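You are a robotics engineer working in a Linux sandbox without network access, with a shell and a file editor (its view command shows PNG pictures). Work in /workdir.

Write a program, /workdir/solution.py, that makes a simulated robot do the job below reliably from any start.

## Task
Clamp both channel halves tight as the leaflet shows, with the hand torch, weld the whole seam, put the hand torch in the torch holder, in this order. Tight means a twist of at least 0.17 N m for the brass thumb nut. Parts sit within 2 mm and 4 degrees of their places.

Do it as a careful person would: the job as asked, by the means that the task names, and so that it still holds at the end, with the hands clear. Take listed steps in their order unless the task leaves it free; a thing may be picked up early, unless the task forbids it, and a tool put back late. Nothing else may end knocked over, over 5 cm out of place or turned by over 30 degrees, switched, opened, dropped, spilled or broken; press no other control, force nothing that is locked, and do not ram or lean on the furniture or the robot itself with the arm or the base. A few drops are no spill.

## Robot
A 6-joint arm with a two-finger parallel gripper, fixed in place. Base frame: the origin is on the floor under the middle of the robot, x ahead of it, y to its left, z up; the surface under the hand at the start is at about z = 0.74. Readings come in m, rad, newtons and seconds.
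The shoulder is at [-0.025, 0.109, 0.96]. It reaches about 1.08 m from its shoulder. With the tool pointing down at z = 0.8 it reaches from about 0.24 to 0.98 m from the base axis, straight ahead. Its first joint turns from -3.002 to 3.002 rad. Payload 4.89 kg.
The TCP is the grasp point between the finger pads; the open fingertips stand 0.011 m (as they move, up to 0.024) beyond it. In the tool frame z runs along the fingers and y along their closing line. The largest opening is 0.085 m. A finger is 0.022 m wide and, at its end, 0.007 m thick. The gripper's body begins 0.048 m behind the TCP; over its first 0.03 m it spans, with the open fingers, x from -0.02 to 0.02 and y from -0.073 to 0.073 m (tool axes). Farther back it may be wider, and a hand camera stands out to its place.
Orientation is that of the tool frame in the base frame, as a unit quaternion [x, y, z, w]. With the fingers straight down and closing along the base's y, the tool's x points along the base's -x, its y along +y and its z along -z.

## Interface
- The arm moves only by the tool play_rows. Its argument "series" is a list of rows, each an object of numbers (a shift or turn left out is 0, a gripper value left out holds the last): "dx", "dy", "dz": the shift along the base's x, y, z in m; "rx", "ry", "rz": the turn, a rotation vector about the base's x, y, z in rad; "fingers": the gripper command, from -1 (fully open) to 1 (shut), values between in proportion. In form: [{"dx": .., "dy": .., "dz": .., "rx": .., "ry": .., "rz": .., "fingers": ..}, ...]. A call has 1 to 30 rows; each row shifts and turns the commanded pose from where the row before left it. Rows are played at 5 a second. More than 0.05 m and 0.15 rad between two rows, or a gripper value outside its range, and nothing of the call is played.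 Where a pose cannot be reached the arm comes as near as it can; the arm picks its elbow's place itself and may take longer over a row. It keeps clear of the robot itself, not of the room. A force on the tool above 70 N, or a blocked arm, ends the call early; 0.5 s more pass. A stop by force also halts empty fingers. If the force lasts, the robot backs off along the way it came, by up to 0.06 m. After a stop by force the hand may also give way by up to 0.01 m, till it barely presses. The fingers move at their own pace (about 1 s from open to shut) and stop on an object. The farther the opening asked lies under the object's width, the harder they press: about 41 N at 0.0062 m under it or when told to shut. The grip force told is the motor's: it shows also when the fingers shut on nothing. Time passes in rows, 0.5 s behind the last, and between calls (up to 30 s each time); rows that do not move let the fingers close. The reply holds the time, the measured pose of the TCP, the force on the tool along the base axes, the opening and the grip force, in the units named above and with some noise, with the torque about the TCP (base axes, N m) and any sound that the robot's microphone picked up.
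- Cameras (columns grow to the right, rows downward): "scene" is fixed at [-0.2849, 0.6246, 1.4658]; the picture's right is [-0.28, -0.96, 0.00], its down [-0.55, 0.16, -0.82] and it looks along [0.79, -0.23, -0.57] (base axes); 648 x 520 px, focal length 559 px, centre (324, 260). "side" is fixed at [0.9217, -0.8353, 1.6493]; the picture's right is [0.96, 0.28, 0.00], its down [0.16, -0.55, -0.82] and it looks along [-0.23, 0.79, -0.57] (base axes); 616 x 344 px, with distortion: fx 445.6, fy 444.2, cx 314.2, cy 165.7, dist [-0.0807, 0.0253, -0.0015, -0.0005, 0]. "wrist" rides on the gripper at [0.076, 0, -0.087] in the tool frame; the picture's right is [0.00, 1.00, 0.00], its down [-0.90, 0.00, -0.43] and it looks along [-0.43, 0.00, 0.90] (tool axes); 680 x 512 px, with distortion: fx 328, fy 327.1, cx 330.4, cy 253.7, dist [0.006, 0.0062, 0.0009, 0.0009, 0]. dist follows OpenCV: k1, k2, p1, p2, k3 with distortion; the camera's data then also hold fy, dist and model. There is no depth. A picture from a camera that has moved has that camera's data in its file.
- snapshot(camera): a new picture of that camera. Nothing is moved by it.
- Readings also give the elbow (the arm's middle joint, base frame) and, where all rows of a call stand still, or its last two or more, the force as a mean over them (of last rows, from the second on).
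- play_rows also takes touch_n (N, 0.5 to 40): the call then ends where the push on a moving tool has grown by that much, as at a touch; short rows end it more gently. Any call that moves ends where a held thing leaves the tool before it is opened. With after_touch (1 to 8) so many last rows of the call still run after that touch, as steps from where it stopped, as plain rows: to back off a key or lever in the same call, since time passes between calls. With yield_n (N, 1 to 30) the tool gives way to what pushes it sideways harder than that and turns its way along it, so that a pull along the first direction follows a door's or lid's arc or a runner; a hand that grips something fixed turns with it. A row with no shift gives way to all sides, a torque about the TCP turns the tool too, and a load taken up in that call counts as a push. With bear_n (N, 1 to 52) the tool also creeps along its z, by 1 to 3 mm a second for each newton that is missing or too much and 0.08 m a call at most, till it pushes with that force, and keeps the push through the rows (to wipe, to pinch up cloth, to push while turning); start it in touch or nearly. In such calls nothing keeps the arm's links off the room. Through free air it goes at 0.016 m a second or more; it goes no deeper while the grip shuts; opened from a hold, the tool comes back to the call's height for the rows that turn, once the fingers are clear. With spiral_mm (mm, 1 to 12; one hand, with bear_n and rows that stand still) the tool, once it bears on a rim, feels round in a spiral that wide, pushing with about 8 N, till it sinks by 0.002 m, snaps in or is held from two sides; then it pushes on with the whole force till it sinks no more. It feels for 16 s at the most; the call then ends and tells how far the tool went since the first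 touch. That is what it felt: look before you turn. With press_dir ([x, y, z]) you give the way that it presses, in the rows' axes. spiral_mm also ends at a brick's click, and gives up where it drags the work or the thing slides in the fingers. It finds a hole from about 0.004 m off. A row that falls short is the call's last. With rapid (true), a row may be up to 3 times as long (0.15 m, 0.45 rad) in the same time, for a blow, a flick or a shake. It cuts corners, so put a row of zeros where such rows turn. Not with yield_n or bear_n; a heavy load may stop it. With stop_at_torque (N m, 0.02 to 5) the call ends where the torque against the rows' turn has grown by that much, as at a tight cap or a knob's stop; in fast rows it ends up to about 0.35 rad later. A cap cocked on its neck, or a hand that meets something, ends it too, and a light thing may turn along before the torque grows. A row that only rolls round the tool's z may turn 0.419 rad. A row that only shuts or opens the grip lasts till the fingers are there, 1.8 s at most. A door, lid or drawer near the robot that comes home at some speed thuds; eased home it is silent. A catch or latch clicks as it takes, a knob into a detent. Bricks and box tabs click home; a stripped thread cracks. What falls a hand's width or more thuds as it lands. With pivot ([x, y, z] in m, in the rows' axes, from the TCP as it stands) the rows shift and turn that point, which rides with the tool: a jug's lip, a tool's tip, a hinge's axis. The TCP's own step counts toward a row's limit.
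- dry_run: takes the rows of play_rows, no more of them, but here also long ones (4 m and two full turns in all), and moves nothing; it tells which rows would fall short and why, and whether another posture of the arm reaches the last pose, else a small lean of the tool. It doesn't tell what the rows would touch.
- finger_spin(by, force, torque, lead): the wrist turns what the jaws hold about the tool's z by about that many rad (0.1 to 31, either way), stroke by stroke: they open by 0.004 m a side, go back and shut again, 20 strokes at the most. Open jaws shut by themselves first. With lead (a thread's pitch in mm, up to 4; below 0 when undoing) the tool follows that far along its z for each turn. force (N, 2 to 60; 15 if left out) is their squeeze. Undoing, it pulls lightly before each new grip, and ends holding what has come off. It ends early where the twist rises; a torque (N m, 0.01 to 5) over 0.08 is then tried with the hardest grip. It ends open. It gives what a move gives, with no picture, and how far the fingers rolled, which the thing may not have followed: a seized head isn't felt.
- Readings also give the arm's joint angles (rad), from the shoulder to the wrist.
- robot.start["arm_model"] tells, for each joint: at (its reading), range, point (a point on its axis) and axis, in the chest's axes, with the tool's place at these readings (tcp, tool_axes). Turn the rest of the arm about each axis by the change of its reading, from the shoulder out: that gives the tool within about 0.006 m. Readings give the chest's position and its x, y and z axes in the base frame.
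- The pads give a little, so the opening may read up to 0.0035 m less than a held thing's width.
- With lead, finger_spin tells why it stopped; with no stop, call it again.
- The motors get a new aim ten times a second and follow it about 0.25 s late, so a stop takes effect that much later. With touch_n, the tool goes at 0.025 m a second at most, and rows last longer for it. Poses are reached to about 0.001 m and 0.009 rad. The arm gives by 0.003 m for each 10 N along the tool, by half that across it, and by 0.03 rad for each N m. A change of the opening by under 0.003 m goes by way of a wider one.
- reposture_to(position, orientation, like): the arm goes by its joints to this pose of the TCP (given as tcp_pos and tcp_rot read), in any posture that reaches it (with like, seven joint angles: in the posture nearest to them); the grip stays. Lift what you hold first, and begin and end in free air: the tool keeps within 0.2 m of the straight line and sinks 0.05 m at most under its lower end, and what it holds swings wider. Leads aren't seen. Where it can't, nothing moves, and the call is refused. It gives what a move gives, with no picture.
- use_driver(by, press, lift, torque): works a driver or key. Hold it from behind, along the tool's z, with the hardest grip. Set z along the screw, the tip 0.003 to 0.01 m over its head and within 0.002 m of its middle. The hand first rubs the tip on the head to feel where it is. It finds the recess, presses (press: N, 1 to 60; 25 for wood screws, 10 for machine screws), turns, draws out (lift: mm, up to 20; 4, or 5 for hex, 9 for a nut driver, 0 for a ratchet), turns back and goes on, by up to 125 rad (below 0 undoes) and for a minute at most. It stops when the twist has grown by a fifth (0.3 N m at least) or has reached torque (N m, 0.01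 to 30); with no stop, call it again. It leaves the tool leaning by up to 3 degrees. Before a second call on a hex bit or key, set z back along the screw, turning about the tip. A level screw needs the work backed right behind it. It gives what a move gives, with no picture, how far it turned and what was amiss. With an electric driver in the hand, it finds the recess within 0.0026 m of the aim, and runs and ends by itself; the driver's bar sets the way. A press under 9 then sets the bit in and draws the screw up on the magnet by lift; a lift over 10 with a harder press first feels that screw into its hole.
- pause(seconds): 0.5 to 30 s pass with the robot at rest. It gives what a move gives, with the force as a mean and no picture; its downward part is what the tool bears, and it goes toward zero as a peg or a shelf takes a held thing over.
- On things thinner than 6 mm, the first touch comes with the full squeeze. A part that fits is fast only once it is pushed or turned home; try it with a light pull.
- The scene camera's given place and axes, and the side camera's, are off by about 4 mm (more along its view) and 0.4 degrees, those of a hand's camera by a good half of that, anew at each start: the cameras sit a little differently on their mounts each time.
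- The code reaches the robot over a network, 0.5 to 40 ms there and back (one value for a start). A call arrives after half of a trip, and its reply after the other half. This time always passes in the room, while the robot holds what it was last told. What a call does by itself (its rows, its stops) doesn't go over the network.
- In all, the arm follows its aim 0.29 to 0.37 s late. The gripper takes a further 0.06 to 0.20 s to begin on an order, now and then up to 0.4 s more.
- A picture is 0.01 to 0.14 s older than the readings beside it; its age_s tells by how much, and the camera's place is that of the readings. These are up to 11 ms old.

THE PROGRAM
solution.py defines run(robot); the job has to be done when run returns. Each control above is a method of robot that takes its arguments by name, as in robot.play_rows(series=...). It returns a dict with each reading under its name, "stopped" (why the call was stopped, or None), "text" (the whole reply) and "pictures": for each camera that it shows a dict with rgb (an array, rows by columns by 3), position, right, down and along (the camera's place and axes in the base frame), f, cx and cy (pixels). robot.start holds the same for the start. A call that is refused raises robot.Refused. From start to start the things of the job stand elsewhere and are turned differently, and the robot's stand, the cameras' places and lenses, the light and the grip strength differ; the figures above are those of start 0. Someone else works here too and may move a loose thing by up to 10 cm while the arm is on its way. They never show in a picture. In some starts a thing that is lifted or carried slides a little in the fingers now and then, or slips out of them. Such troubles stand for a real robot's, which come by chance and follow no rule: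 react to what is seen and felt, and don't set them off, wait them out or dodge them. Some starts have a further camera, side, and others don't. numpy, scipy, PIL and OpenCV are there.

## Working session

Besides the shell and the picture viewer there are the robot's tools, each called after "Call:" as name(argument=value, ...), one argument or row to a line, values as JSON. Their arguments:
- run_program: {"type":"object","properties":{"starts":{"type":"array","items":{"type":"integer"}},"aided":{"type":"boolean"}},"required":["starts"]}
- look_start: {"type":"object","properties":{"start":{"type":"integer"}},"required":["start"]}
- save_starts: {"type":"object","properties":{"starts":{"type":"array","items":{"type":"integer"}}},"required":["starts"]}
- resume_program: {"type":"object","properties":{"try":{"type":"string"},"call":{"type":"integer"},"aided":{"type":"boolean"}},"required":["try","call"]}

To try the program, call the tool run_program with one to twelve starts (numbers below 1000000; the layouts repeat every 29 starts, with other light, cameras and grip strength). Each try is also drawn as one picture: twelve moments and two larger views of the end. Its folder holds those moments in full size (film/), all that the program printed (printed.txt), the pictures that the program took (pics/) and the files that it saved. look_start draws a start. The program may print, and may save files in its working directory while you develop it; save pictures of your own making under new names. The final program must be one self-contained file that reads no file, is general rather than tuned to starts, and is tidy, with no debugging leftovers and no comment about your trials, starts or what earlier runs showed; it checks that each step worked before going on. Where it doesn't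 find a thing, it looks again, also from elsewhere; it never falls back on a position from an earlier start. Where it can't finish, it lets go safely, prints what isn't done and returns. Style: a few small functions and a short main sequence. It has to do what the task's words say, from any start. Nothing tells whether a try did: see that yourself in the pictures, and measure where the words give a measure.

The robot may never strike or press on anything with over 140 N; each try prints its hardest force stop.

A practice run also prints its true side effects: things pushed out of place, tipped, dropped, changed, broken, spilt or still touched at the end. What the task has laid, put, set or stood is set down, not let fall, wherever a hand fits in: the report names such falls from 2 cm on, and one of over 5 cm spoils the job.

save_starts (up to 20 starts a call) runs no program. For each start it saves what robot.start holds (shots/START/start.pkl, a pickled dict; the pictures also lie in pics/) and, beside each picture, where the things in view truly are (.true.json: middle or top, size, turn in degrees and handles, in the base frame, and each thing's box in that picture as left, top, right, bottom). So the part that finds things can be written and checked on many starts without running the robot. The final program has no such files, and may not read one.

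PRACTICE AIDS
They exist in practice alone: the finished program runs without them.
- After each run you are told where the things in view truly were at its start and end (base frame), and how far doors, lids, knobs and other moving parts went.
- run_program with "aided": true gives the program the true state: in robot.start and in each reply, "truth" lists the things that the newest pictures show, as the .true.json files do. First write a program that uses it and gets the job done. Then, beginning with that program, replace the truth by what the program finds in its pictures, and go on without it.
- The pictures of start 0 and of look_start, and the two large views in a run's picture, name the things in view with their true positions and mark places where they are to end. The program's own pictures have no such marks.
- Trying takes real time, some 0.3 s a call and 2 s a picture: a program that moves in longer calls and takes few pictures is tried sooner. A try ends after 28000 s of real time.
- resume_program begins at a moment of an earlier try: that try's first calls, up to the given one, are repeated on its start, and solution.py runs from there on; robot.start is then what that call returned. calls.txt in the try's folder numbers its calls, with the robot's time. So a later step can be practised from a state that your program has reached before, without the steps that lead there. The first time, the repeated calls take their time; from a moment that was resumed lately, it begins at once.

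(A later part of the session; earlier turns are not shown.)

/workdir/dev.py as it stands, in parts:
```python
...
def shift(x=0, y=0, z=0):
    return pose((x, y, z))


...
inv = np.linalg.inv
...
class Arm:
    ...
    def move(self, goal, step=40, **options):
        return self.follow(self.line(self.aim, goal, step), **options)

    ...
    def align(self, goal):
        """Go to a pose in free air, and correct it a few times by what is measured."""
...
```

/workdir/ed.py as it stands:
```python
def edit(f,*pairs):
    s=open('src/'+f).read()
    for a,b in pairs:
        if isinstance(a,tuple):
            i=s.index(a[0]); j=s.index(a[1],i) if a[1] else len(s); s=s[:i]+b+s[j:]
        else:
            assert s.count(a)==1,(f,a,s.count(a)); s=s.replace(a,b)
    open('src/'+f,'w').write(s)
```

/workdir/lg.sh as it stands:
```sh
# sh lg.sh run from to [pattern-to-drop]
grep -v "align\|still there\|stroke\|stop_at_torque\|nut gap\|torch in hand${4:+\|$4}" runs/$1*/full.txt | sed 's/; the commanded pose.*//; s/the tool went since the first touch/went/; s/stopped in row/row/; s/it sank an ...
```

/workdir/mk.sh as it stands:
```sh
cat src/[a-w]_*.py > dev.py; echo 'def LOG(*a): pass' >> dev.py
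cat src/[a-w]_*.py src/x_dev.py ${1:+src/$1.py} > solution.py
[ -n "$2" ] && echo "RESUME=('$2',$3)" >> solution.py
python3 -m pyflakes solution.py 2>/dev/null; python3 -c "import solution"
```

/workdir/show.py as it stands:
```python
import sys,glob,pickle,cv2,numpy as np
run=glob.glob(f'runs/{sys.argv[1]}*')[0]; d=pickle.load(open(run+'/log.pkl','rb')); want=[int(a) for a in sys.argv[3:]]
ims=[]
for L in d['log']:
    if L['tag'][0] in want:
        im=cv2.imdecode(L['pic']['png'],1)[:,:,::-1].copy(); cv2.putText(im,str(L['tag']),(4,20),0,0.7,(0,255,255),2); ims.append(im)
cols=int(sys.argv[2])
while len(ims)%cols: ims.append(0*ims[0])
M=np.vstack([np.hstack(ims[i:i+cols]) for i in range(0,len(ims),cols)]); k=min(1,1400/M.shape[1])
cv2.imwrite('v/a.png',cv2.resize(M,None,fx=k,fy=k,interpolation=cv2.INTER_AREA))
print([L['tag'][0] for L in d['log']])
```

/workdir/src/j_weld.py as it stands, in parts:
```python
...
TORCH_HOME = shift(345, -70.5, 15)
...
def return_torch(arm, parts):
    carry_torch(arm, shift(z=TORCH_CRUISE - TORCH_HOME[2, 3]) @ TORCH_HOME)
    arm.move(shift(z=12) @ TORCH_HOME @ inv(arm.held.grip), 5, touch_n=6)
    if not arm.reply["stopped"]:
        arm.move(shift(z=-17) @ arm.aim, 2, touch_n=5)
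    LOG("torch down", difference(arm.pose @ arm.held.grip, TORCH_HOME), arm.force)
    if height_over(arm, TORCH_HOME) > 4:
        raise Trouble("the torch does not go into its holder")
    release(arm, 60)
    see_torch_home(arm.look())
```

View /workdir/runs/023_start31/film.png

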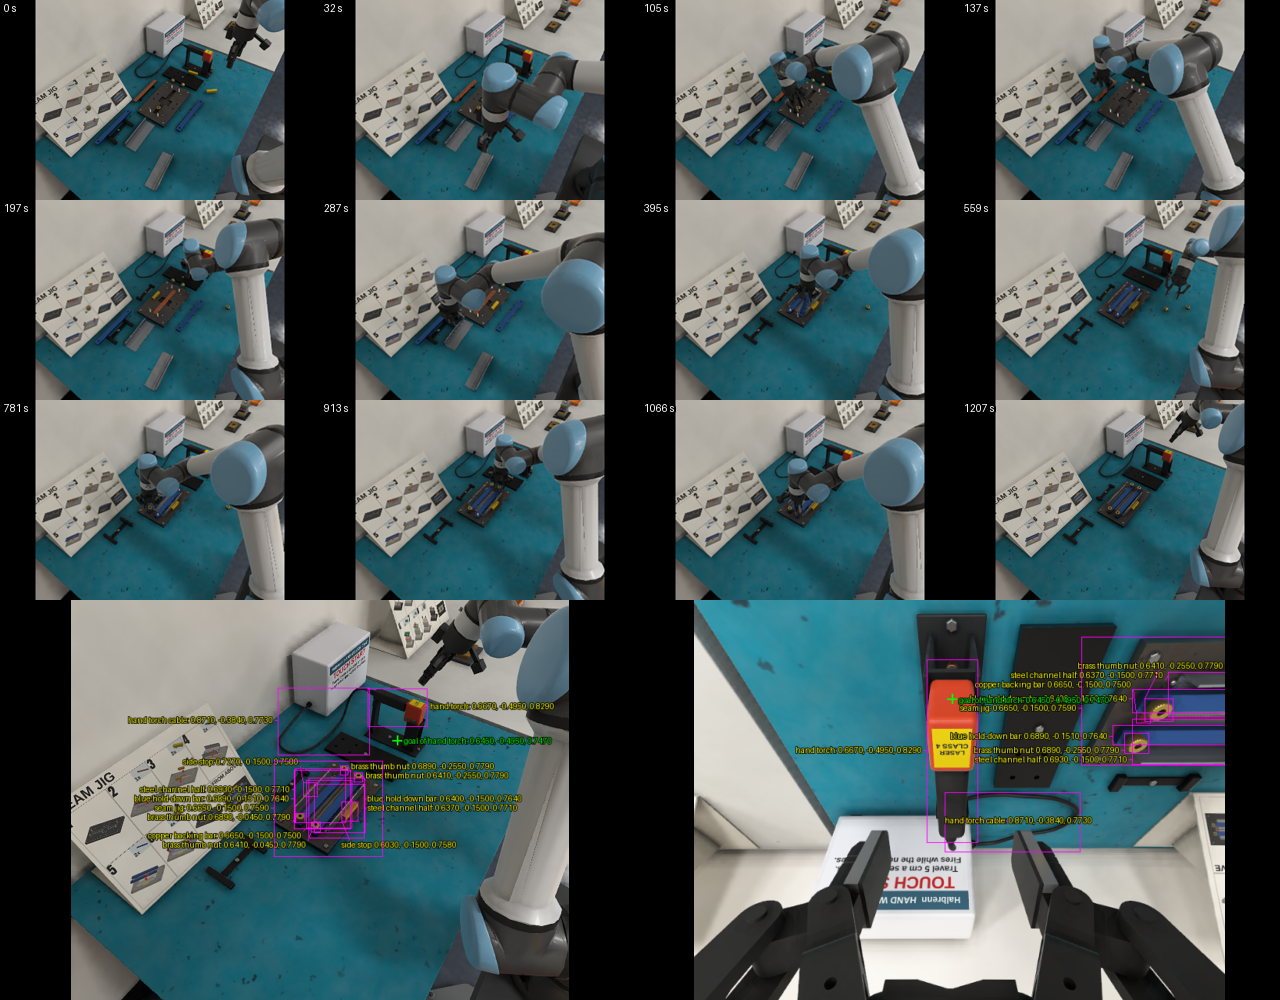

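```bash
cd /workdir && sh lg.sh 023_start49 0 9999 "checkpoint\|at grasp\|lifted\|  > {'bear\|  > {'touch\|guided\|set down"; grep -n "^\[5[01][0-9]\]\|^\[52" runs/023_start49/full.txt | cut -c1-220 | tail -32
```

```text
[13] jig 0.95 [ 1.39 -1.5 0.63 -0.22 0.32 -0.36]
[29] discover copper backing bar 0 0.98 [ -0.04 134.79 17. ] 0.01 0.00
[29] discover hold-down bar 0 0.80 [-279.94 63.91 18. ] 0.13 0.00
[29] discover hold-down bar 0 0.92 [-312.8 121.88 18. ] 171.56 0.00
[29] discover channel half 0 0.78 [-338.26 -63.92 16. ] -62.33 0.00
[29] discover channel half 0 0.81 [ 71.44 -161.9 16. ] 168.30 0.00
[29] discover side stop 0 0.89 [168.15 -11.93 15.5 ] 86.38 0.00
[29] discover side stop 0 0.93 [ 199.74 -162.9 15.5 ] 70.82 0.00
[29] discover thumb nut 0 0.84 [ 9.11 11.06 14. ] -0.00 0.00
[29] discover thumb nut 0 0.86 [ 259.23 -166.95 9. ] -0.00 0.00
[29] discover thumb nut 0 0.77 [ 282.39 -132.39 8.6 ] 0.00 180.00
[29] discover thumb nut 0 0.75 [229.56 -6.9 21. ] -0.00 0.00
[31] inspect thumb nut [ 9.16 11.18 14. ] 0.00 0.82
[31] restage thumb nut [ 9.16 11.18 14. ] 0.00 lean [ 0. -0. 0.] 15 22 38 to [-120. -210. 9.] 0.00
[40] in hand [-0.22 0.08 0.57 0. 4.81 -0. ] 0.66
[41] > {'touch_n': 4} t 103.00 F [-0.5, -0.6, 1.2] M [-0.02, 0.06, -0.02] w 0.02 | row 10: touch
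[46] inspect thumb nut [-119.02 -210.3 9. ] 0.00 0.72
[48] inspect thumb nut [-119.16 -210.25 9. ] 0.00 0.70
[56] in hand [ 0.15 0.08 -0.25 0. -0.27 0.27] 0.94
[61] > {'bear_n': 10, 'spiral_mm': 3} t 152.50 F [0.0, 0.6, -1.6] M [-0.02, -0.01, 0.0] w 0.02 | went: [-0.0004, 0.0003, -0.0099] / row 5: sank
[64] seated [ 0.19 -0.08 -0. 0. 0. -0.25] 0.94 [ 0.27 -0.1 -0.09 -0.02 0.59 -0.28]
[72] in hand [ 0.11 0.05 -0. 0. 0. -0.08] 0.87
[75] > {'bear_n': 10, 'spiral_mm': 3} t 182.40 F [-1.7, 0.3, 1.7] M [0.01, 0.03, -0.08] w 0.01 | went: [0.0005, 0.0001, 0.0001] / row 5: sank
[78] seated [-0.16 0.12 0. -0. -0. 0.47] 0.80 [ 0.2 0.1 -0.84 -0.02 -0.39 0.48]
[89] in hand [ 0.06 0.25 -0. -0. 0. 0.57] 0.90
[93] > {'bear_n': 10, 'spiral_mm': 3} t 215.60 F [-2.1, -0.3, 1.3] M [-0.03, 0.01, 0.01] w 0.01 | went: [0.0006, 0.0, 0.0] / row 5: sank
[96] seated [-0.06 0.19 0. -0. 0. -0.09] 0.83 [-0.12 0.19 -0.01 -0.01 0.39 -0.08]
[106] > {} t 233.20 F [0.7, -0.2, 1.1] M [0.02, 0.0, -0.04] w 0.00 | row 9: the held thing left the tool
[106] TROUBLE stopped on the way: row 9: the held thing left the tool
[114] discover channel half 0 0.98 [ 65.47 -150.26 16. ] 176.69 0.00
[130] discover hold-down bar 0 0.82 [-313.06 121.52 18. ] 171.61 0.00
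[130] discover channel half 0 0.78 [-338.15 -64.21 16. ] -62.26 0.00
[139] in hand [-0.27 -0.14 -8.29 -0.01 -0.61 -0.05] 0.69
[145] > {'touch_n': 6} t 305.20 F [0.6, -0.8, -1.5] M [0.12, -0.02, -0.02] w 0.00 | row 9: touch
[145] laid [ 0.19 0.65 -1.1 0.01 0.24 -0.1 ]
[148] seated [ 0.06 0.18 -0. 0. 0. 0.09] 0.89 [ 0.17 0.18 -0.44 -0.35 0.28 0.04]
[157] > {} t 322.80 F [1.0, -0.6, 0.0] M [0.01, 0.02, 0.02] w 0.00 | row 8: the held thing left the tool
[157] TROUBLE stopped on the way: row 8: the held thing left the tool
[165] discover channel half 0 0.84 [-336.84 -62.93 16. ] -62.46 0.00
[173] in hand [ 0.6 -0.13 0. 0. 0. 0.27] 0.67
[178] > {'touch_n': 6} t 362.20 F [0.9, -0.1, -2.9] M [0.0, -0.01, -0.01] w 0.00 | row 8: touch
[178] laid [-0.27 -0.69 1.92 0.24 0.38 0.03]
[179] > {'bear_n': 8, 'spiral_mm': 3} t 379.70 F [-7.7, -1.1, 5.3] M [-0.21, 0.16, 0.34] w 0.00 | went: [0.0011, 0.0002, -0.0009]
[182] seated [-0.43 0.02 0. -0. -0. -0.94] 0.74 [-0.08 -0.05 1.64 -0.51 1.22 -0.95]
[194] in hand [-0.37 0.09 -0.28 0. -0.11 -0.14] 0.72
[196] > {'bear_n': 10, 'spiral_mm': 3} t 418.30 F [1.4, -0.9, -1.9] M [-0.02, -0.01, -0.03] w 0.02 | went: [-0.0012, 0.0018, 0.0] / row 5: sank
[199] seated [-0.46 -0.97 0. 0. -0. -0.02] 0.88 [-1.41 -0.81 -2.36 0.03 -1.74 -0.14]
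[201] seated [-0.73 -1.01 0. 0. 0. -0.01] 0.90 [-0.68 -0.99 -0.04 0.24 0.04 -0.02]
[211] in hand [ 0.19 -0.01 0.27 -0. -0.43 -0.01] 0.75
[216] > {'bear_n': 10, 'spiral_mm': 3} t 465.60 F [1.4, -0.9, 1.2] M [-0.02, -0.01, -0.01] w 0.02 | went: [-0.0016, -0.0007, -0.0005] / row 5: sank
[219] seated [ 0.38 -0.76 0. 0. -0. 0.12] 0.93 [ 0.28 -0.77 -0.06 0.01 -0.19 0.12]
[221] inspect thumb nut [229.41 -7.05 21. ] 0.00 0.69
[223] inspect thumb nut [229.32 -7.27 21.87] 3.92 0.69
[231] in hand [-0.14 -0.01 0.59 0. 2.22 -0. ] 0.62
[233] > {'bear_n': 10, 'spiral_mm': 3} t 526.20 F [-0.6, -0.6, 0.2] M [0.0, 0.01, 0.0] w 0.02 | went: [0.0002, 0.0, -0.0005] / row 5: sank
[267] > {} t 606.90 F [0.3, -0.5, -1.2] M [-0.01, -0.04, -0.01] w 0.00 | row 20: the held thing left the tool
[267] TROUBLE stopped on the way: row 20: the held thing left the tool
[275] discover thumb nut 0 0.84 [-109.15 -55.73 24. ] 0.00 0.00
[277] inspect thumb nut [-109.09 -55.74 24. ] 0.00 0.81
[286] in hand [-0.42 -0.02 0.89 0. 2.67 0. ] 0.66
[288] > {'bear_n': 10, 'spiral_mm': 3} t 658.20 F [0.5, 0.0, 0.8] M [-0.03, -0.04, -0.03] w 0.02 | went: [-0.0003, 0.0002, -0.0003] / row 5: sank
[342] inspect thumb nut [ 259.07 -166.93 9. ] 0.00 0.82
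[352] in hand [-0.34 -0.08 1.11 -0. 3.57 0. ] 0.61
[357] > {'bear_n': 10, 'spiral_mm': 3} t 809.00 F [1.0, -0.3, -0.1] M [-0.03, 0.05, -0.01] w 0.02 | went: [-0.0002, 0.0003, -0.0002] / row 5: sank
[386] inspect thumb nut [ 282.31 -132.31 8.6 ] 180.00 0.76
[388] inspect thumb nut [ 282.17 -132.33 8.6 ] 180.00 0.73
[388] restage thumb nut [ 282.17 -132.33 8.6 ] 180.00 lean [ 25.46 -25.46 0. ] 19 22 38 to [ 240. -210. 12.15] 102.00
[396] in hand [ 1.04 0.15 0.15 -0.01 -2.27 -0.69] 0.66
[397] > {'touch_n': 4} t 918.60 F [0.9, 0.8, 1.0] M [0.02, -0.02, 0.01] w 0.02 | row 10: touch
[402] inspect thumb nut [ 239.98 -207.79 10.24] 90.00 0.60
[404] inspect thumb nut [ 240.27 -207.58 10.24] 90.00 0.65
[404] restage thumb nut [ 240.27 -207.58 10.24] 90.00 lean [36. 0.43 0. ] 9 22 38 to [ 240. -210. 9.37] 3.00
[416] in hand [ 0.66 -0.06 1.23 0. -10.92 0. ] 0.57
[417] > {'touch_n': 4} t 968.40 F [0.2, 0.1, 0.3] M [0.02, 0.04, 0.01] w 0.02 | row 12: touch
[422] inspect thumb nut [ 240.13 -210.7 10.12] 1.85 0.71
[424] inspect thumb nut [ 240.18 -210.46 9. ] 0.00 0.67
[432] in hand [-0.55 0.01 1.36 -0. 0.15 0. ] 0.63
[436] > {'bear_n': 10, 'spiral_mm': 3} t 1017.80 F [0.2, 0.5, 0.3] M [-0.06, 0.01, -0.03] w 0.02 | went: [-0.0002, -0.0001, -0.0003] / row 5: sank
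[487] torch home [ 0.22 0.13 0. 0. -0. 0.35] 0.96
[494] offsets [-0.38 -4. 1.29 0.03 -0.26]
[503] > {'touch_n': 2} t 1153.00 F [-1.1, -0.9, -2.4] M [-0.03, -0.08, -0.22] w 0.04 | row 9: touch
[503] touch [83.97 -0.54 18.26] [ 0.9 -1.1 -2.4]
[504] > {'bear_n': 5, 'press_dir': [0, 0, -1]} t 1159.80 F [0.9, -2.3, 2.2] M [-0.39, -0.17, -0.07] w 0.04 | 
[504] pass [-85.13 0.06 18.2 ] [2.3 0.9 2.2]
[507] bare []
[514] > {'touch_n': 5} t 1177.00 F [-0.2, -0.4, -2.1] M [0.08, 0.15, 0.06] w 0.04 | row 7: touch
[514] torch down [-2.08 0.96 6.06 0.15 0.23 -0.13] [ 0.4 -0.2 -2.1]
[514] TROUBLE the torch does not go into its holder
[521] > {'touch_n': 5} t 1188.50 F [-0.9, 0.0, -2.5] M [-0.04, 0.08, 0.01] w 0.04 | row 9: touch
[521] torch down [-0.23 -0.51 0.45 0.09 0.07 0.05] [ 0. -0.9 -2.5]
[524] torch home [-0.63 -0.15 0. 0. 0. -0.03] 0.96
28:[52] at grasp [-0.27  0.18  0.45  0.41  0.06  0.18] [-0.3  0.3 -0.1]
316:[500] align [ 0.09  0.95 -0.65 -0.15 -0.02  0.01]
317:[501] align [-1.11  0.75 -0.55 -0.15 -0.14 -0.01]
318:[502] align [-0.21  0.05 -0.75 -0.15 -0.14 -0.01]
319:[503]   > play_rows {'touch_n': 2} t 1153.00 F [-1.1, -0.9, -2.4] M [-0.03, -0.08, -0.22] w 0.04 | stopped in row 9: the force on the tool changed by as much as was asked; the commanded pose now lies on the row's lin
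320:[503] touch [83.97 -0.54 18.26] [ 0.9 -1.1 -2.4]
321:[504]   > play_rows {'bear_n': 5, 'press_dir': [0, 0, -1]} t 1159.80 F [0.9, -2.3, 2.2] M [-0.39, -0.17, -0.07] w 0.04 | 
322:[504] pass [-85.13   0.06  18.2 ] [2.3 0.9 2.2]
323:[507] torch in hand [ 0.03  0.07 -0.03  0.02 -0.03 -0.  ]
324:[507] bare []
325:[507] == checkpoint put the torch in its holder cpu 183.52 wall 1472.59 sim 1163.10
326:[509] torch in hand [ 0.3   0.9  -0.05  0.35 -0.11 -0.  ]
327:[512] torch in hand [ 0.26  0.71 -0.03  0.28 -0.1  -0.  ]
328:[514]   > play_rows {'touch_n': 5} t 1177.00 F [-0.2, -0.4, -2.1] M [0.08, 0.15, 0.06] w 0.04 | stopped in row 7: the force on the tool changed by as much as was asked; the commanded pose now lies on the row's line, 
329:[514] torch down [-2.08  0.96  6.06  0.15  0.23 -0.13] [ 0.4 -0.2 -2.1]
330:[514] TROUBLE the torch does not go into its holder
331:[516] torch in hand [-0.24 -0.3   0.03 -0.15  0.07  0.  ]
332:[519] torch in hand [-0.09 -0.04 -0.01 -0.03  0.03 -0.  ]
333:[521]   > play_rows {'touch_n': 5} t 1188.50 F [-0.9, 0.0, -2.5] M [-0.04, 0.08, 0.01] w 0.04 | stopped in row 9: the force on the tool changed by as much as was asked; the commanded pose now lies on the row's line, 
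334:[521] torch down [-0.23 -0.51  0.45  0.09  0.07  0.05] [ 0.  -0.9 -2.5]
335:[524] torch home [-0.63 -0.15  0.    0.    0.   -0.03] 0.96
```

```bash
cd /workdir && grep "torch down" runs/02*/full.txt | cut -c1-150; cat > /tmp/e.py <<'EOF'
from ed import edit
edit('j_weld.py',
('''    arm.move(shift(z=12) @ TORCH_HOME @ inv(arm.held.grip), 5, touch_n=6)
    if not arm.reply["stopped"]:
''','''    nearly = shift(z=12) @ TORCH_HOME @ inv(arm.held.grip)
    if not arm.move(nearly, 5, touch_n=6):
        arm.align(nearly)
'''))
EOF
PYTHONPATH=. python3 /tmp/e.py; sh mk.sh; sed -n '/^def return_torch/,$p' src/j_weld.py
```

```text
runs/021_start43/full.txt:[405] torch down [ 2.04  0.55  0.22  0.21 -0.19  0.17] [ 0.28 -0.01 -4.5 ]
runs/022_start42/full.txt:[513] torch down [-0.34 -0.5   5.83  0.06  0.16 -0.37] [ 0.3 -0.8 -2.9]
runs/022_start42/full.txt:[520] torch down [ 0.61  0.79 -0.02  0.21 -0.02  0.25] [-2.1 -0.7 -0.4]
runs/023_start31/full.txt:[532] torch down [-0.18  1.09  0.17  0.3   0.13 -0.09] [ 0.4 -0.  -2. ]
runs/023_start49/full.txt:[514] torch down [-2.08  0.96  6.06  0.15  0.23 -0.13] [ 0.4 -0.2 -2.1]
runs/023_start49/full.txt:[521] torch down [-0.23 -0.51  0.45  0.09  0.07  0.05] [ 0.  -0.9 -2.5]
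def return_torch(arm, parts):
    carry_torch(arm, shift(z=TORCH_CRUISE - TORCH_HOME[2, 3]) @ TORCH_HOME)
    nearly = shift(z=12) @ TORCH_HOME @ inv(arm.held.grip)
    if not arm.move(nearly, 5, touch_n=6):
        arm.align(nearly)
        arm.move(shift(z=-17) @ arm.aim, 2, touch_n=5)
    LOG("torch down", difference(arm.pose @ arm.held.grip, TORCH_HOME), arm.force)
    if height_over(arm, TORCH_HOME) > 4:
        raise Trouble("the torch does not go into its holder")
    release(arm, 60)
    see_torch_home(arm.look())
```

Call:
run_program(
  starts=[34,53,38],
  aided=true,
)

```text
start 34: the program ran to its end; ended at 1342 s after 617 calls; force stops 0; side effects: none; picture: runs/024_start34/film.png
truly, at the start (base frame, m): copper backing bar middle [0.9, -0.05, 0.757], turned -90.0 degrees; side stop middle [0.885, -0.456, 0.751], turned 159.0 degrees; steel channel half middle [0.663, 0.25, 0.756], turned -90.0 degrees; blue hold-down bar middle [0.506, 0.142, 0.746], turned -67.0 degrees; side stop middle [0.614, -0.176, 0.751], turned -139.0 degrees; steel channel half middle [0.755, 0.231, 0.756], turned -91.0 degrees; blue hold-down bar middle [0.881, 0.23, 0.758], turned -90.0 degrees; brass thumb nut middle [0.764, -0.011, 0.756], turned 73.0 degrees; brass thumb nut middle [0.73, -0.215, 0.749], turned 22.0 degrees; brass thumb nut middle [0.64, -0.411, 0.749], turned -11.0 degrees; brass thumb nut middle [0.678, -0.348, 0.749], turned 79.0 degrees; hand torch middle [0.766, -0.395, 0.829], turned -90.0 degrees; seam jig middle [0.765, -0.05, 0.759], turned -90.0 degrees; torch holder top [0.745, -0.395, 0.747], turned -90.0 degrees
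truly, at the end (base frame, m): copper backing bar middle [0.765, -0.05, 0.75], turned -90.0 degrees; side stop middle [0.702, -0.05, 0.759], turned 90.0 degrees; steel channel half middle [0.737, -0.05, 0.771], turned 90.0 degrees; blue hold-down bar middle [0.74, -0.049, 0.764], turned -90.0 degrees; side stop middle [0.827, -0.05, 0.758], turned 90.0 degrees; steel channel half middle [0.793, -0.049, 0.771], turned -90.0 degrees; blue hold-down bar middle [0.788, -0.051, 0.764], turned 90.0 degrees; brass thumb nut middle [0.789, 0.055, 0.779], turned 139.0 degrees; brass thumb nut middle [0.789, -0.155, 0.779], turned -153.0 degrees; brass thumb nut middle [0.741, 0.055, 0.779], turned 115.0 degrees; brass thumb nut middle [0.741, -0.155, 0.779], turned 83.0 degrees; hand torch middle [0.766, -0.395, 0.829], turned -90.0 degrees; seam jig middle [0.765, -0.05, 0.759], turned -90.0 degrees; torch holder top [0.745, -0.395, 0.747], turned -90.0 degrees; hand torch cable middle [0.97, -0.284, 0.773]
[115] TROUBLE stopped on the way: stopped in row 12: the held thing left the tool; the commanded pose is now the measured one
[198] TROUBLE the channel half does not sit in its place
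[312] TROUBLE stopped on the way: stopped in row 13: the held thing left the tool; the commanded pose is now the measured one
[412] TROUBLE stopped on the way: stopped in row 13: the held thing left the tool; the commanded pose is now the measured one

start 53: the program ran to its end; ended at 1181 s after 545 calls; force stops 0; side effects: none; picture: runs/024_start53/film.png
truly, at the start (base frame, m): copper backing bar middle [0.707, 0.495, 0.757], turned -45.0 degrees; side stop middle [0.686, 0.077, 0.751], turned 80.0 degrees; steel channel half middle [0.231, 0.447, 0.756], turned -135.0 degrees; blue hold-down bar middle [0.462, 0.465, 0.746], turned 45.0 degrees; side stop middle [0.5, 0.275, 0.751], turned 117.0 degrees; steel channel half middle [0.398, 0.583, 0.756], turned -65.0 degrees; blue hold-down bar middle [0.496, 0.679, 0.758], turned -45.0 degrees; brass thumb nut middle [0.632, 0.379, 0.756], turned -90.0 degrees; brass thumb nut middle [0.579, 0.24, 0.749], turned -131.0 degrees; brass thumb nut middle [0.757, 0.073, 0.749], turned 59.0 degrees; brass thumb nut middle [0.785, 0.503, 0.749], turned 6.0 degrees; hand torch middle [0.856, 0.156, 0.829], turned -45.0 degrees; seam jig middle [0.612, 0.399, 0.759], turned -45.0 degrees; torch holder top [0.841, 0.141, 0.747], turned -45.0 degrees
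truly, at the end (base frame, m): copper backing bar middle [0.612, 0.399, 0.75], turned -45.0 degrees; side stop middle [0.568, 0.355, 0.758], turned -45.0 degrees; steel channel half middle [0.592, 0.379, 0.771], turned 135.0 degrees; blue hold-down bar middle [0.629, 0.415, 0.764], turned -45.0 degrees; side stop middle [0.656, 0.443, 0.758], turned -45.0 degrees; steel channel half middle [0.632, 0.419, 0.771], turned -45.0 degrees; blue hold-down bar middle [0.595, 0.382, 0.764], turned 135.0 degrees; brass thumb nut middle [0.669, 0.308, 0.779], turned 31.0 degrees; brass thumb nut middle [0.703, 0.342, 0.779], turned -36.0 degrees; brass thumb nut middle [0.521, 0.457, 0.779], turned -161.0 degrees; hand torch middle [0.858, 0.157, 0.829], turned -45.0 degrees; seam jig middle [0.612, 0.399, 0.759], turned -45.0 degrees; torch holder top [0.841, 0.141, 0.747], turned -45.0 degrees; hand torch cable middle [0.922, 0.38, 0.773]
[86] TROUBLE stopped on the way: stopped in row 10: the held thing left the tool; the commanded pose is now the measured one
[273] TROUBLE the nut does not find its stud
[288] TROUBLE the thumb nut is not in the fingers

start 38: the program ran to its end; ended at 1769 s after 785 calls; force stops 0; side effects: none; picture: runs/024_start38/film.png
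truly, at the start (base frame, m): copper backing bar middle [0.637, 0.495, 0.757], turned -45.0 degrees; side stop middle [0.673, 0.02, 0.751], turned -119.0 degrees; steel channel half middle [0.213, 0.442, 0.756], turned 14.0 degrees; blue hold-down bar middle [0.388, 0.643, 0.758], turned -45.0 degrees; side stop middle [0.836, 0.077, 0.751], turned 177.0 degrees; steel channel half middle [0.356, 0.582, 0.756], turned -47.0 degrees; blue hold-down bar middle [0.302, 0.546, 0.746], turned -44.0 degrees; brass thumb nut middle [0.663, 0.209, 0.761], turned 79.0 degrees; brass thumb nut middle [0.703, 0.257, 0.761], turned -114.0 degrees; brass thumb nut middle [0.528, 0.399, 0.756], turned 147.0 degrees; brass thumb nut middle [0.558, 0.244, 0.749], turned -62.0 degrees; hand torch middle [0.786, 0.156, 0.829], turned -45.0 degrees; seam jig middle [0.541, 0.399, 0.759], turned -45.0 degrees; torch holder top [0.771, 0.141, 0.747], turned -45.0 degrees; jig leaflet middle [0.486, 0.817, 0.873], turned -42.0 degrees
truly, at the end (base frame, m): copper backing bar middle [0.541, 0.399, 0.75], turned 135.0 degrees; side stop middle [0.585, 0.444, 0.758], turned 135.0 degrees; steel channel half middle [0.522, 0.379, 0.771], turned 135.0 degrees; blue hold-down bar middle [0.523, 0.383, 0.764], turned 135.0 degrees; side stop middle [0.497, 0.355, 0.759], turned 135.0 degrees; steel channel half middle [0.561, 0.419, 0.771], turned -45.0 degrees; blue hold-down bar middle [0.559, 0.416, 0.764], turned 135.0 degrees; brass thumb nut middle [0.598, 0.308, 0.779], turned -86.0 degrees; brass thumb nut middle [0.484, 0.491, 0.779], turned 173.0 degrees; brass thumb nut middle [0.45, 0.457, 0.779], turned -27.0 degrees; brass thumb nut middle [0.632, 0.342, 0.779], turned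 -12.0 degrees; hand torch middle [0.786, 0.156, 0.829], turned -44.0 degrees; seam jig middle [0.541, 0.399, 0.759], turned -45.0 degrees; torch holder top [0.771, 0.141, 0.747], turned -45.0 degrees; hand torch cable middle [0.852, 0.382, 0.773]
[60] TROUBLE the copper backing bar is not in the fingers
[114] TROUBLE the copper backing bar is not in the fingers
[168] TROUBLE the copper backing bar is not in the fingers
[209] TROUBLE the copper backing bar is not in the fingers
[251] TROUBLE the copper backing bar is not where it was
[507] TROUBLE the nut does not run down
[517] TROUBLE the thumb nut is not where it was
[536] TROUBLE the nut does not run down
[556] TROUBLE the thumb nut is not in the fingers
[578] TROUBLE the nut does not run down
[597] TROUBLE the thumb nut is not in the fingers
[638] TROUBLE the thumb nut is not where it was
```

```bash
cd /workdir; sh lg.sh 024_start38 0 300 "checkpoint\|  > {'bear\|  > {'touch" | cut -c1-170
```

```text
[13] jig 0.94 [ 2.57 1.4 -5.97 -0.09 0.21 -0.34]
[29] discover copper backing bar 0 0.98 [ 0.13 134.76 17. ] 0.12 0.00
[29] discover hold-down bar 0 0.93 [-272.91 -65.57 6. ] 0.84 0.00
[29] discover hold-down bar 0 0.83 [-279.89 63.92 18. ] 0.09 0.00
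[29] discover channel half 0 0.84 [-261.84 -202.2 16. ] 59.10 0.00
[29] discover channel half 0 0.89 [-259.65 -1.28 16. ] -2.37 0.00
[29] discover side stop 0 0.92 [437.33 -19.82 15.5 ] 42.43 0.00
[29] discover side stop 0 0.96 [ 362.54 -175.1 15.5 ] 106.20 0.00
[29] discover thumb nut 0 0.70 [-8.75 -9.11 17.52] -151.21 91.10
[29] discover thumb nut 0 0.78 [122.39 -97.93 9. ] -0.00 0.00
[29] discover thumb nut 0 0.76 [220.99 -48.29 21. ] -0.00 0.00
[29] discover thumb nut 0 0.76 [215.91 13.96 21. ] -0.00 0.00
[29] discover thumb nut 14 0.71 [-8.76 -9.04 17.77] -98.21 92.13
[29] discover thumb nut 28 0.71 [-8.76 -9.1 17.64] -0.63 92.10
[31] inspect thumb nut [-8.72 -9.04 17.07] 90.64 0.71
[33] inspect thumb nut [-8.97 -9.12 17.37] 89.94 0.69
[33] restage thumb nut [-8.97 -9.12 17.37] 89.94 lean [-44.78 -5.61 -0. ] 15 22 31 to [ 160. -210. 9.] 0.00
[39] at grasp [-1.33 -0.58 -0.25 -0.12 0.13 0.01] [-0.49 -0.64 -0.5 ]
[41] lifted 21.60 [-0.07 -0.78 0.2 ] 28.50
[43] in hand [-0.53 -0.06 0. -0. 0. -0. ] 0.79
[44] > {'touch_n': 4} t 124.10 F [1.1, 0.4, 1.0] M [0.02, -0.02, -0.01] w 0.02 | row 9: touch
[44] set down [ 0.23 -0.43 1.6 0.14 0.14 -0.07] [0.49 1.06 1. ]
[49] inspect thumb nut [ 158.82 -209.46 10.1 ] 1.38 0.76
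[51] inspect thumb nut [ 158.62 -209.45 10.05] 2.21 0.74
[57] at grasp [ 0.68 1. 0.5 0.3 -0.02 -0.02] [-0.36 0.64 0.8 ]
[59] lifted 20.00 [-0.63 -0.78 -2.9 ] 27.30
[60] TROUBLE the copper backing bar is not in the fingers
[89] > {} t 205.00 F [0.5, 0.7, -0.6] M [0.01, 0.01, -0.03] w 0.09 | out of reach, approached as far as the arm can: row 8 (row 8: the arm would meet the robot's body; sh
[91] > {} t 205.90 F [-0.3, -0.1, -0.3] M [0.01, 0.0, 0.02] w 0.09 | out of reach, approached as far as the arm can: row 1 (row 1: the arm would meet the robot's body; sh
[93] > {} t 206.90 F [-0.1, 0.2, 0.2] M [0.01, 0.02, 0.03] w 0.09 | out of reach, approached as far as the arm can: row 1 (row 1: the arm would meet the robot's body; sho
[102] discover copper backing bar 0 0.74 [ 0.33 1.17 14.75] -0.02 36.57
[104] inspect copper backing bar [ 0.69 1.27 14.26] 36.11 0.66
[106] inspect copper backing bar [ 0.44 1.15 14.16] 34.57 0.69
[106] restage copper backing bar [ 0.44 1.15 14.16] 34.57 lean [29.58 37.87 0. ] 44 20 25 to [ 40. -180. 5.] 0.00
[113] at grasp [ 0.91 -0.96 -0.55 0.18 -0.2 0.04] [0.28 0.57 0.7 ]
[114] TROUBLE the copper backing bar is not in the fingers
[143] > {} t 300.60 F [0.4, -0.9, 0.0] M [0.0, -0.02, -0.01] w 0.09 | out of reach, approached as far as the arm can: row 8 (row 8: the arm would meet the robot's body; s
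[145] > {} t 301.60 F [-0.4, -0.1, -0.3] M [0.01, -0.04, 0.01] w 0.09 | out of reach, approached as far as the arm can: row 1 (row 1: the arm would meet the robot's body;
[147] > {} t 302.50 F [1.0, 0.3, -0.1] M [-0.02, -0.01, 0.01] w 0.09 | out of reach, approached as far as the arm can: row 1 (row 1: the arm would meet the robot's body; 
[156] discover copper backing bar 0 0.33 [-64.2 -4.13 20. ] 0.02 0.00
[156] discover copper backing bar 14 0.73 [ 0.31 1.2 13.31] -0.08 35.21
[158] inspect copper backing bar [ 0.56 1.49 13.19] 36.55 0.64
[160] inspect copper backing bar [ 0.61 1.3 14.2 ] 35.40 0.67
[160] restage copper backing bar [ 0.61 1.3 14.2 ] 35.40 lean [30.36 37.99 0. ] 44 20 25 to [ 40. -180. 5.] 0.00
[167] at grasp [ 0.37 -0.13 0.45 -0.09 0.07 0.05] [-0.14 0.57 -0.1 ]
[168] TROUBLE the copper backing bar is not in the fingers
[192] discover copper backing bar 0 0.71 [ 0.6 -0.35 10. ] -0.03 0.00
[194] inspect copper backing bar [ 0.46 0.58 14.24] 32.77 0.74
[196] inspect copper backing bar [ 0.99 -0.45 10. ] 0.00 0.70
[200] at grasp [ 0.69 -0.37 -0.16 -0.06 -0.04 -0.11] [ 0. 0.28 -1. ]
[202] lifted 22.30 [-0.98 0.42 -3. ] 27.70
[204] in hand [ 0.27 -0.03 2.81 0. -2.18 0.21] 0.49
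[209] > {'bear_n': 10, 'spiral_mm': 3} t 442.50 F [-0.5, -0.1, -1.1] M [0.01, 0.03, 0.04] w 0.01 | went: [-0.0016, -0.0011, -0.0021] / row 5: sank
[209] guided [-0.37 -1.25 0.87 0.04 -0.69 2.34] [ 0.92 -0.58 3.89]
[209] TROUBLE the copper backing bar is not in the fingers
[217] discover copper backing bar 0 0.99 [ 0.15 -1.09 15. ] 2.10 90.00
[219] inspect copper backing bar [ 0.34 -1.01 15. ] 90.00 0.97
[221] inspect copper backing bar [ 0.65 -1.04 15. ] 90.00 0.95
[221] restage copper backing bar [ 0.65 -1.04 15. ] 90.00 lean [-0.42 11.99 0. ] 0 10 26 to [ 40. -180. 24.51] 43.00
[225] at grasp [ 0.65 -0.65 -0.88 0.01 -0.04 -0.12] [-0.5 0.21 0.4 ]
[227] lifted 9.70 [ 0.29 0.28 -3.2 ] 27.90
[229] in hand [ 0. 0. 0. -0. 0. 0.] -0.00
[230] > {'touch_n': 4} t 484.40 F [1.1, 0.1, -2.8] M [0.05, 0.03, 0.04] w 0.01 | row 10: touch
[230] set down [ 0.09 0.69 -1.01 -0.08 0.21 0.35] [ 0.71 0.85 -2.8 ]
[235] inspect copper backing bar [ 41.88 -180.08 10. ] 90.00 0.70
[237] inspect copper backing bar [ 41.84 -180.12 10. ] 90.00 0.79
[237] restage copper backing bar [ 41.84 -180.12 10. ] 90.00 lean [ 2.78 -11.67 0. ] 0 10 26 to [ 40. -180. 24.51] 43.00
[241] at grasp [ 0.15 -0.86 0.35 0.09 -0.01 0.06] [ 0.42 -1.56 0.1 ]
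[243] lifted 9.60 [-0.28 -0.28 -2.9 ] 27.60
[245] in hand [ 0. 0. 0. -0. 0. 0.] -0.00
[246] > {'touch_n': 4} t 514.80 F [0.2, -0.4, -3.9] M [0.0, -0.03, 0.01] w 0.01 | row 10: touch
[246] set down [-0.82 0.13 -0.89 -0.4 -0.2 0.17] [ 0.43 -0.14 -3.9 ]
[251] inspect copper backing bar [ 32.98 -182.5 10. ] 90.00 0.25
[251] TROUBLE the copper backing bar is not where it was
[259] discover copper backing bar 0 0.97 [ 24.62 -194.41 5. ] 138.84 0.00
[259] discover thumb nut 0 0.45 [228.78 -41.68 22.24] -24.39 90.00
[275] discover thumb nut 0 0.90 [220.06 -49. 21. ] 0.00 0.00
[282] at grasp [ 0.33 -0.23 0.79 0.21 -0.03 0.2 ] [-0.71 -0.14 0.3 ]
[284] lifted 20.10 [-0.98 0.28 -3.5 ] 27.50
[286] in hand [ 1.17 0.17 -0.04 0. 0.07 0.11] 0.87
[288] > {'bear_n': 10, 'spiral_mm': 3} t 611.50 F [8.4, 3.5, 0.1] M [0.08, -0.02, 0.95] w 0.02 | went: [-0.0011, 0.0002, -0.001]
[288] guided [-0.43 -0.72 -1.2 -0.03 0.21 -2.75] [-0.23 0.61 3.27]
[291] seated [ 1.23 0.09 -0. 0. 0. -0.32] 0.94 [ 1.31 0.08 -0.01 -0.01 0.36 -0.36]
[298] at grasp [ 0.27 -0.08 0.37 -0.13 -0.12 0.25] [-0.21 0.35 0.2 ]
[300] lifted 13.90 [-0.42 0.85 -1.3 ] 27.70
```

```bash
cd /workdir && awk -F'[][]' '$2>=440 && $2<=680' runs/024_start38/full.txt | grep -v "align\|still there\|stop_at_torque" | sed 's/; the commanded pose.*//; s/the tool went since the first touch/went/; s/  */ /g' | cut -c1-170
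```

```text
[441] stroke 244.51 21.20 [-0.92 2.19 -0. ] [106.11 23.41 64.7 ] None
[444] stroke 244.42 21.10 [-5.66 2.41 0.18] [105.19 24.05 64.4 ] None
[447] stroke 244.30 21.40 [-1.77 2.76 -0.31] [105.76 23.77 63.6 ] None
[450] stroke 244.53 20.90 [-4.95 2.97 -0.11] [105.55 23.84 62.2 ] None
[453] nut gap [104.99 23.98 40.26] 0.57 [105. 24. 39.59] [107.67 23.27 62.5 ]
[454] stroke 191.83 21.70 [-2.12 2.4 0.49] [105.55 24.26 61.7 ] None
[457] nut gap [105.04 23.9 39.28] 0.58 [105. 24. 39.6] [106.61 23.34 61.7 ]
[457] == checkpoint screw on a thumb nut cpu 213.26 wall 1423.20 sim 996.20
[459] inspect thumb nut [215.98 14.21 21. ] 0.00 0.77
[464] at grasp [0.95 0.35 0.4 0.26 0.22 0.05] [0.56 0.14 0.3 ]
[466] lifted 21.10 [-0.14 0.99 -1. ] 27.80
[468] in hand [-0.29 0.2 0.92 0. -0.15 0. ] 0.66
[472] > play_rows {'bear_n': 10, 'spiral_mm': 3} t 1035.50 F [0.1, 0.9, 0.2] M [0.04, -0.05, 0.01] w 0.02 | went: [-0.0002, -0.0003, -0.0003] / stopped in row 5: it sank 
[472] guided [ 0.45 0.05 7.21 1.16 -0.07 0.57] [ 0.21 -0.92 6.99]
[474] stroke 280.46 21.30 [ 0.01 4.67 -1.5 ] [-105.18 24.46 66.96] None
[477] stroke 279.96 21.30 [-0.57 0.28 0.6 ] [-105.04 24.04 67.16] None
[480] stroke 280.23 21.20 [-2.76 2.33 -0.11] [-105.04 24.6 66.06] None
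[483] nut gap [-104.9 23.95 43.43] 0.55 [-105. 24. 43.58] [-104.12 24.11 65.96]
[484] stroke 276.19 21.90 [ 1.84 2.83 -1.9 ] [-105.11 24.25 65.26] None
[487] stroke 276.30 21.90 [-0.07 0.21 0.5 ] [-104.68 23.68 63.76] None
[490] stroke 275.52 21.90 [ 0. -0.85 -0.2 ] [-103.97 23.11 63.56] None
[493] stroke 275.57 21.80 [-0.14 -0.28 0.1 ] [-104.46 23.89 62.56] None
[496] nut gap [-104.94 23.99 40.61] 0.56 [-105. 24. 39.6] [-104.74 23.89 61.36]
[497] stroke 144.87 21.20 [-3.68 -0.28 0.79] [-104.81 23.54 61.56] None
[500] stroke 144.88 22.20 [-1.27 0.14 -0.7 ] [-104.96 23.11 62.06] None
[503] nut gap [-105. 24. 40.47] 0.59 [-105. 24. 39.6] [-105.09 24.39 60.86]
[504] stroke 249.73 21.80 [-0.36 -0.07 0.7 ] [-104.53 23.96 61.66] None
[507] nut gap [-104.98 24.05 40.28] 0.59 [-105. 24. 39.6] [-103.97 23.68 61.96]
[507] TROUBLE the nut does not run down
[517] inspect thumb nut [-106.35 27.04 43.13] 2.05 0.44
[517] TROUBLE the thumb nut is not where it was
[525] discover thumb nut 0 0 [-94. 28. 13.] 0.00 0.00
[525] discover thumb nut 14 0.77 [-104.39 24.58 39. ] -0.00 0.00
[528] nut gap [-104.99 24.04 40.24] 0.57 [-105. 24. 39.] [-104.81 24.25 60.66]
[529] stroke 184.36 21.60 [ 0.42 -0.42 0. ] [-104.67 24.25 61.06] None
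[532] nut gap [-104.99 24.04 40.56] 0.58 [-105. 24. 39.6] [-105.1 24.39 61.26]
[533] stroke 275.08 21.40 [-0.28 -0.57 -0.1 ] [-105.17 24.6 61.66] None
[536] nut gap [-105.05 24.02 40.2 ] 0.60 [-105. 24. 39.6] [-105.52 24.39 61.76]
[536] TROUBLE the nut does not run down
[546] inspect thumb nut [-104.89 24.63 40.62] 2.08 0.68
[548] inspect thumb nut [-104.94 24.29 40.74] 1.25 0.65
[554] at grasp [ 0.25 0.68 -0.06 -0.23 -0.22 0.08] [ 0.35 0.21 -0.2 ]
[556] > play_rows {} t 1245.70 F [-0.1, -0.3, -0.9] M [0.02, -0.01, 0.01] w 0.00 | stopped in row 5: the held thing left the tool
[556] lifted 0.00 [ 0.14 -0.28 -0.9 ] 20.90
[556] TROUBLE the thumb nut is not in the fingers
[564] discover thumb nut 0 0.78 [-105.09 24.28 40.17] -0.04 1.69
[567] stroke 162.76 22.10 [2.19 0.21 0.01] [-104.67 24.53 61.46] None
[570] nut gap [-105.04 24.05 40.53] 0.58 [-105. 24. 39.6] [-105.31 25.59 61.56]
[571] stroke 267.56 21.80 [ 0.28 -4.67 0.4 ] [-104.88 24.46 60.56] None
[574] nut gap [-104.93 24.02 40.4 ] 0.58 [-105. 24. 39.6] [-106.09 24.81 61.25]
[575] stroke 231.28 21.50 [-0.08 -4.17 1.3 ] [-105.8 24.53 60.85] None
[578] nut gap [-104.98 24.01 40.58] 0.55 [-105. 24. 39.6] [-105.1 25.09 61.96]
[578] TROUBLE the nut does not run down
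[588] inspect thumb nut [-105.03 24.55 39. ] 0.00 0.74
[590] inspect thumb nut [-104.8 24.43 40.37] 2.65 0.70
[595] at grasp [-0.94 0.53 -0.78 -0.04 -0.29 -0.01] [-1.06 -0.64 0.4 ]
[597] > play_rows {} t 1351.00 F [-0.3, 0.9, -1.3] M [0.01, 0.02, -0.01] w 0.00 | stopped in row 5: the held thing left the tool
[597] lifted 0.10 [-0.85 0.42 -1.3 ] 19.90
[597] TROUBLE the thumb nut is not in the fingers
[605] discover thumb nut 0 0.77 [-104.92 24.29 39.87] 0.74 0.91
[608] stroke 76.33 22.00 [-0.28 2.12 0.7 ] [-104.39 23.68 61.66] None
[611] nut gap [-105. 24.04 40.07] 0.62 [-105. 24. 39.6] [-104.25 23.68 60.76]
[611] == checkpoint tighten a pair of thumb nuts cpu 292.95 wall 1933.02 sim 1384.00
[613] stroke 225.87 21.30 [-0.42 -1.27 0.1 ] [-105.02 24.03 59.26] stopped in row 30: the torque grew by the amount asked
[617] stroke 15.75 21.00 [-0.57 0.14 1.1 ] [-104.74 24.18 61.86] stopped in row 4: the torque grew by the amount asked
[620] nut gap [-104.95 24.02 39.56] 0.60 [-105. 24. 39.23] [-104.67 24.25 61.86]
[624] stroke 9.85 21.10 [-0.57 0.85 0.8 ] [104.84 23.98 61.4 ] stopped in row 4: the torque grew by the amount asked
[625] stroke 1.64 21.50 [ 0.71 0.28 -0.3 ] [104.84 23.98 61.4 ] stopped in row 3: the torque grew by the amount asked
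[628] nut gap [105.03 23.98 39.26] 0.60 [105. 24. 39.24] [104.84 24.12 61.5 ]
[632] stroke 18.41 21.00 [-0.21 -0.21 0.5 ] [-105.24 23.82 61.06] stopped in row 4: the torque grew by the amount asked
[633] stroke 3.73 21.00 [-0.14 -0.14 -0.6 ] [-105.24 23.96 61.06] stopped in row 4: the torque grew by the amount asked
[636] nut gap [-104.97 24.02 39.68] 0.56 [-105. 24. 39.48] [-105.17 24.03 61.16]
[636] == checkpoint screw on a thumb nut cpu 294.34 wall 1996.28 sim 1424.70
[638] inspect thumb nut [220.12 -48.83 21. ] 0.00 0.75
[638] TROUBLE the thumb nut is not where it was
[646] discover thumb nut 0 0.83 [220.8 -48.48 21. ] -0.00 0.00
[648] inspect thumb nut [220.91 -48.48 21. ] 0.00 0.73
[650] inspect thumb nut [221.61 -49.07 22.27] 6.59 0.67
[655] at grasp [-0.9 0.77 0.1 0. 0.1 -0.13] [ 0.28 -0.71 -0.1 ]
[657] lifted 21.50 [-0.71 -0.14 -0.2 ] 27.60
[660] in hand [-0.41 0.23 -1.64 -0. 9.01 0. ] 0.58
[663] > play_rows {'bear_n': 10, 'spiral_mm': 3} t 1509.70 F [-1.0, -1.2, 0.2] M [-0.08, 0.02, 0.01] w 0.02 | went: [-0.0004, 0.0003, -0.0004] / stopped in row 5: it sank
[663] guided [-0.68 -0.67 6.51 0.16 -0.79 0.16] [ 1.11 -0.54 7.26]
[665] stroke 280.12 21.20 [-6.02 -7.85 1.49] [105.66 -24.81 68.31] None
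[668] stroke 280.06 21.40 [-1.13 2.12 -0.9 ] [105.1 -23.54 66.61] None
[671] stroke 279.97 21.10 [-2.05 3.18 -0.91] [105.03 -23.47 65.71] None
[674] nut gap [105.03 -23.93 44.15] 0.58 [105. -24. 43.58] [105.38 -23.96 66.51]
[675] stroke 262.19 21.20 [ 2.4 -3.11 0.41] [105.46 -24.46 64.51] None
[678] stroke 262.42 21.40 [ 1.41 -2.26 0.1 ] [105.04 -23.89 64.01] None
```

```bash
cd /workdir && grep "^\[89\]\|^\[91\]" runs/024_start38/full.txt | cut -c1-600; sed -n '88,96p;113,115p;167,169p' runs/024_start38/calls.txt | cut -c1-200; python3 show.py 024_start38 3 62 64 66 104 106 108 111 158 164 198 204 229 233 249 251
```

```text
[89]   > play_rows {} t 205.00 F [0.5, 0.7, -0.6] M [0.01, 0.01, -0.03] w 0.09 | out of reach, approached as far as the arm can: row 8 (row 8: the arm would meet the robot's body; short by 0.008 m and 0.017 rad)
[91]   > play_rows {} t 205.90 F [-0.3, -0.1, -0.3] M [0.01, 0.0, 0.02] w 0.09 | out of reach, approached as far as the arm can: row 1 (row 1: the arm would meet the robot's body; short by 0.036 m and 0.017 rad)
88 202.6 s snapshot
89 205.0 s play_rows
90 205.0 s snapshot
91 205.9 s play_rows
92 205.9 s snapshot
93 206.9 s play_rows
94 206.9 s snapshot
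95 210.4 s play_rows
96 210.5 s snapshot
113 250.9 s play_rows
114 252.1 s play_rows
115 253.2 s play_rows
167 349.4 s play_rows
168 350.7 s play_rows
169 352.0 s play_rows
[3, 5, 7, 9, 11, 13, 15, 17, 19, 21, 23, 25, 27, 29, 31, 33, 35, 43, 47, 49, 51, 53, 64, 66, 68, 70, 72, 74, 76, 78, 80, 82, 84, 86, 88, 90, 92, 94, 96, 98, 100, 102, 104, 106, 108, 118, 120, 122, 124, 126, 128, 130, 132, 134, 136, 138, 140, 142, 144, 146, 148, 150, 152, 154, 156, 158, 160, 162, 172, 174, 176, 178, 180, 182, 184, 186, 188, 190, 192, 194, 196, 198, 204, 213, 215, 217, 219, 221, 223, 229, 233, 235, 237, 239, 245, 249, 251, 255, 257, 259, 261, 263, 265, 267, 269, 271, 273, 275, 277, 286, 291, 293, 302, 308, 310, 319, 324, 326, 333, 343, 345, 347, 355, 364, 366, 373, 379, 381, 383, 392, 400, 402, 404, 406, 412, 418, 434, 453, 457, 459, 461, 468, 483, 496, 503, 507, 511, 513, 515, 517, 521, 523, 525, 528, 532, 536, 540, 542, 544, 546, 548, 550, 560, 562, 564, 570, 574, 578, 582, 584, 586, 588, 590, 592, 601, 603, 605, 611, 620, 628, 636, 638, 642, 644, 646, 648, 650, 652, 660, 674, 690, 692, 698, 714, 730, 736, 744, 752, 754, 759, 761, 764, 770, 772, 775, 784]
```

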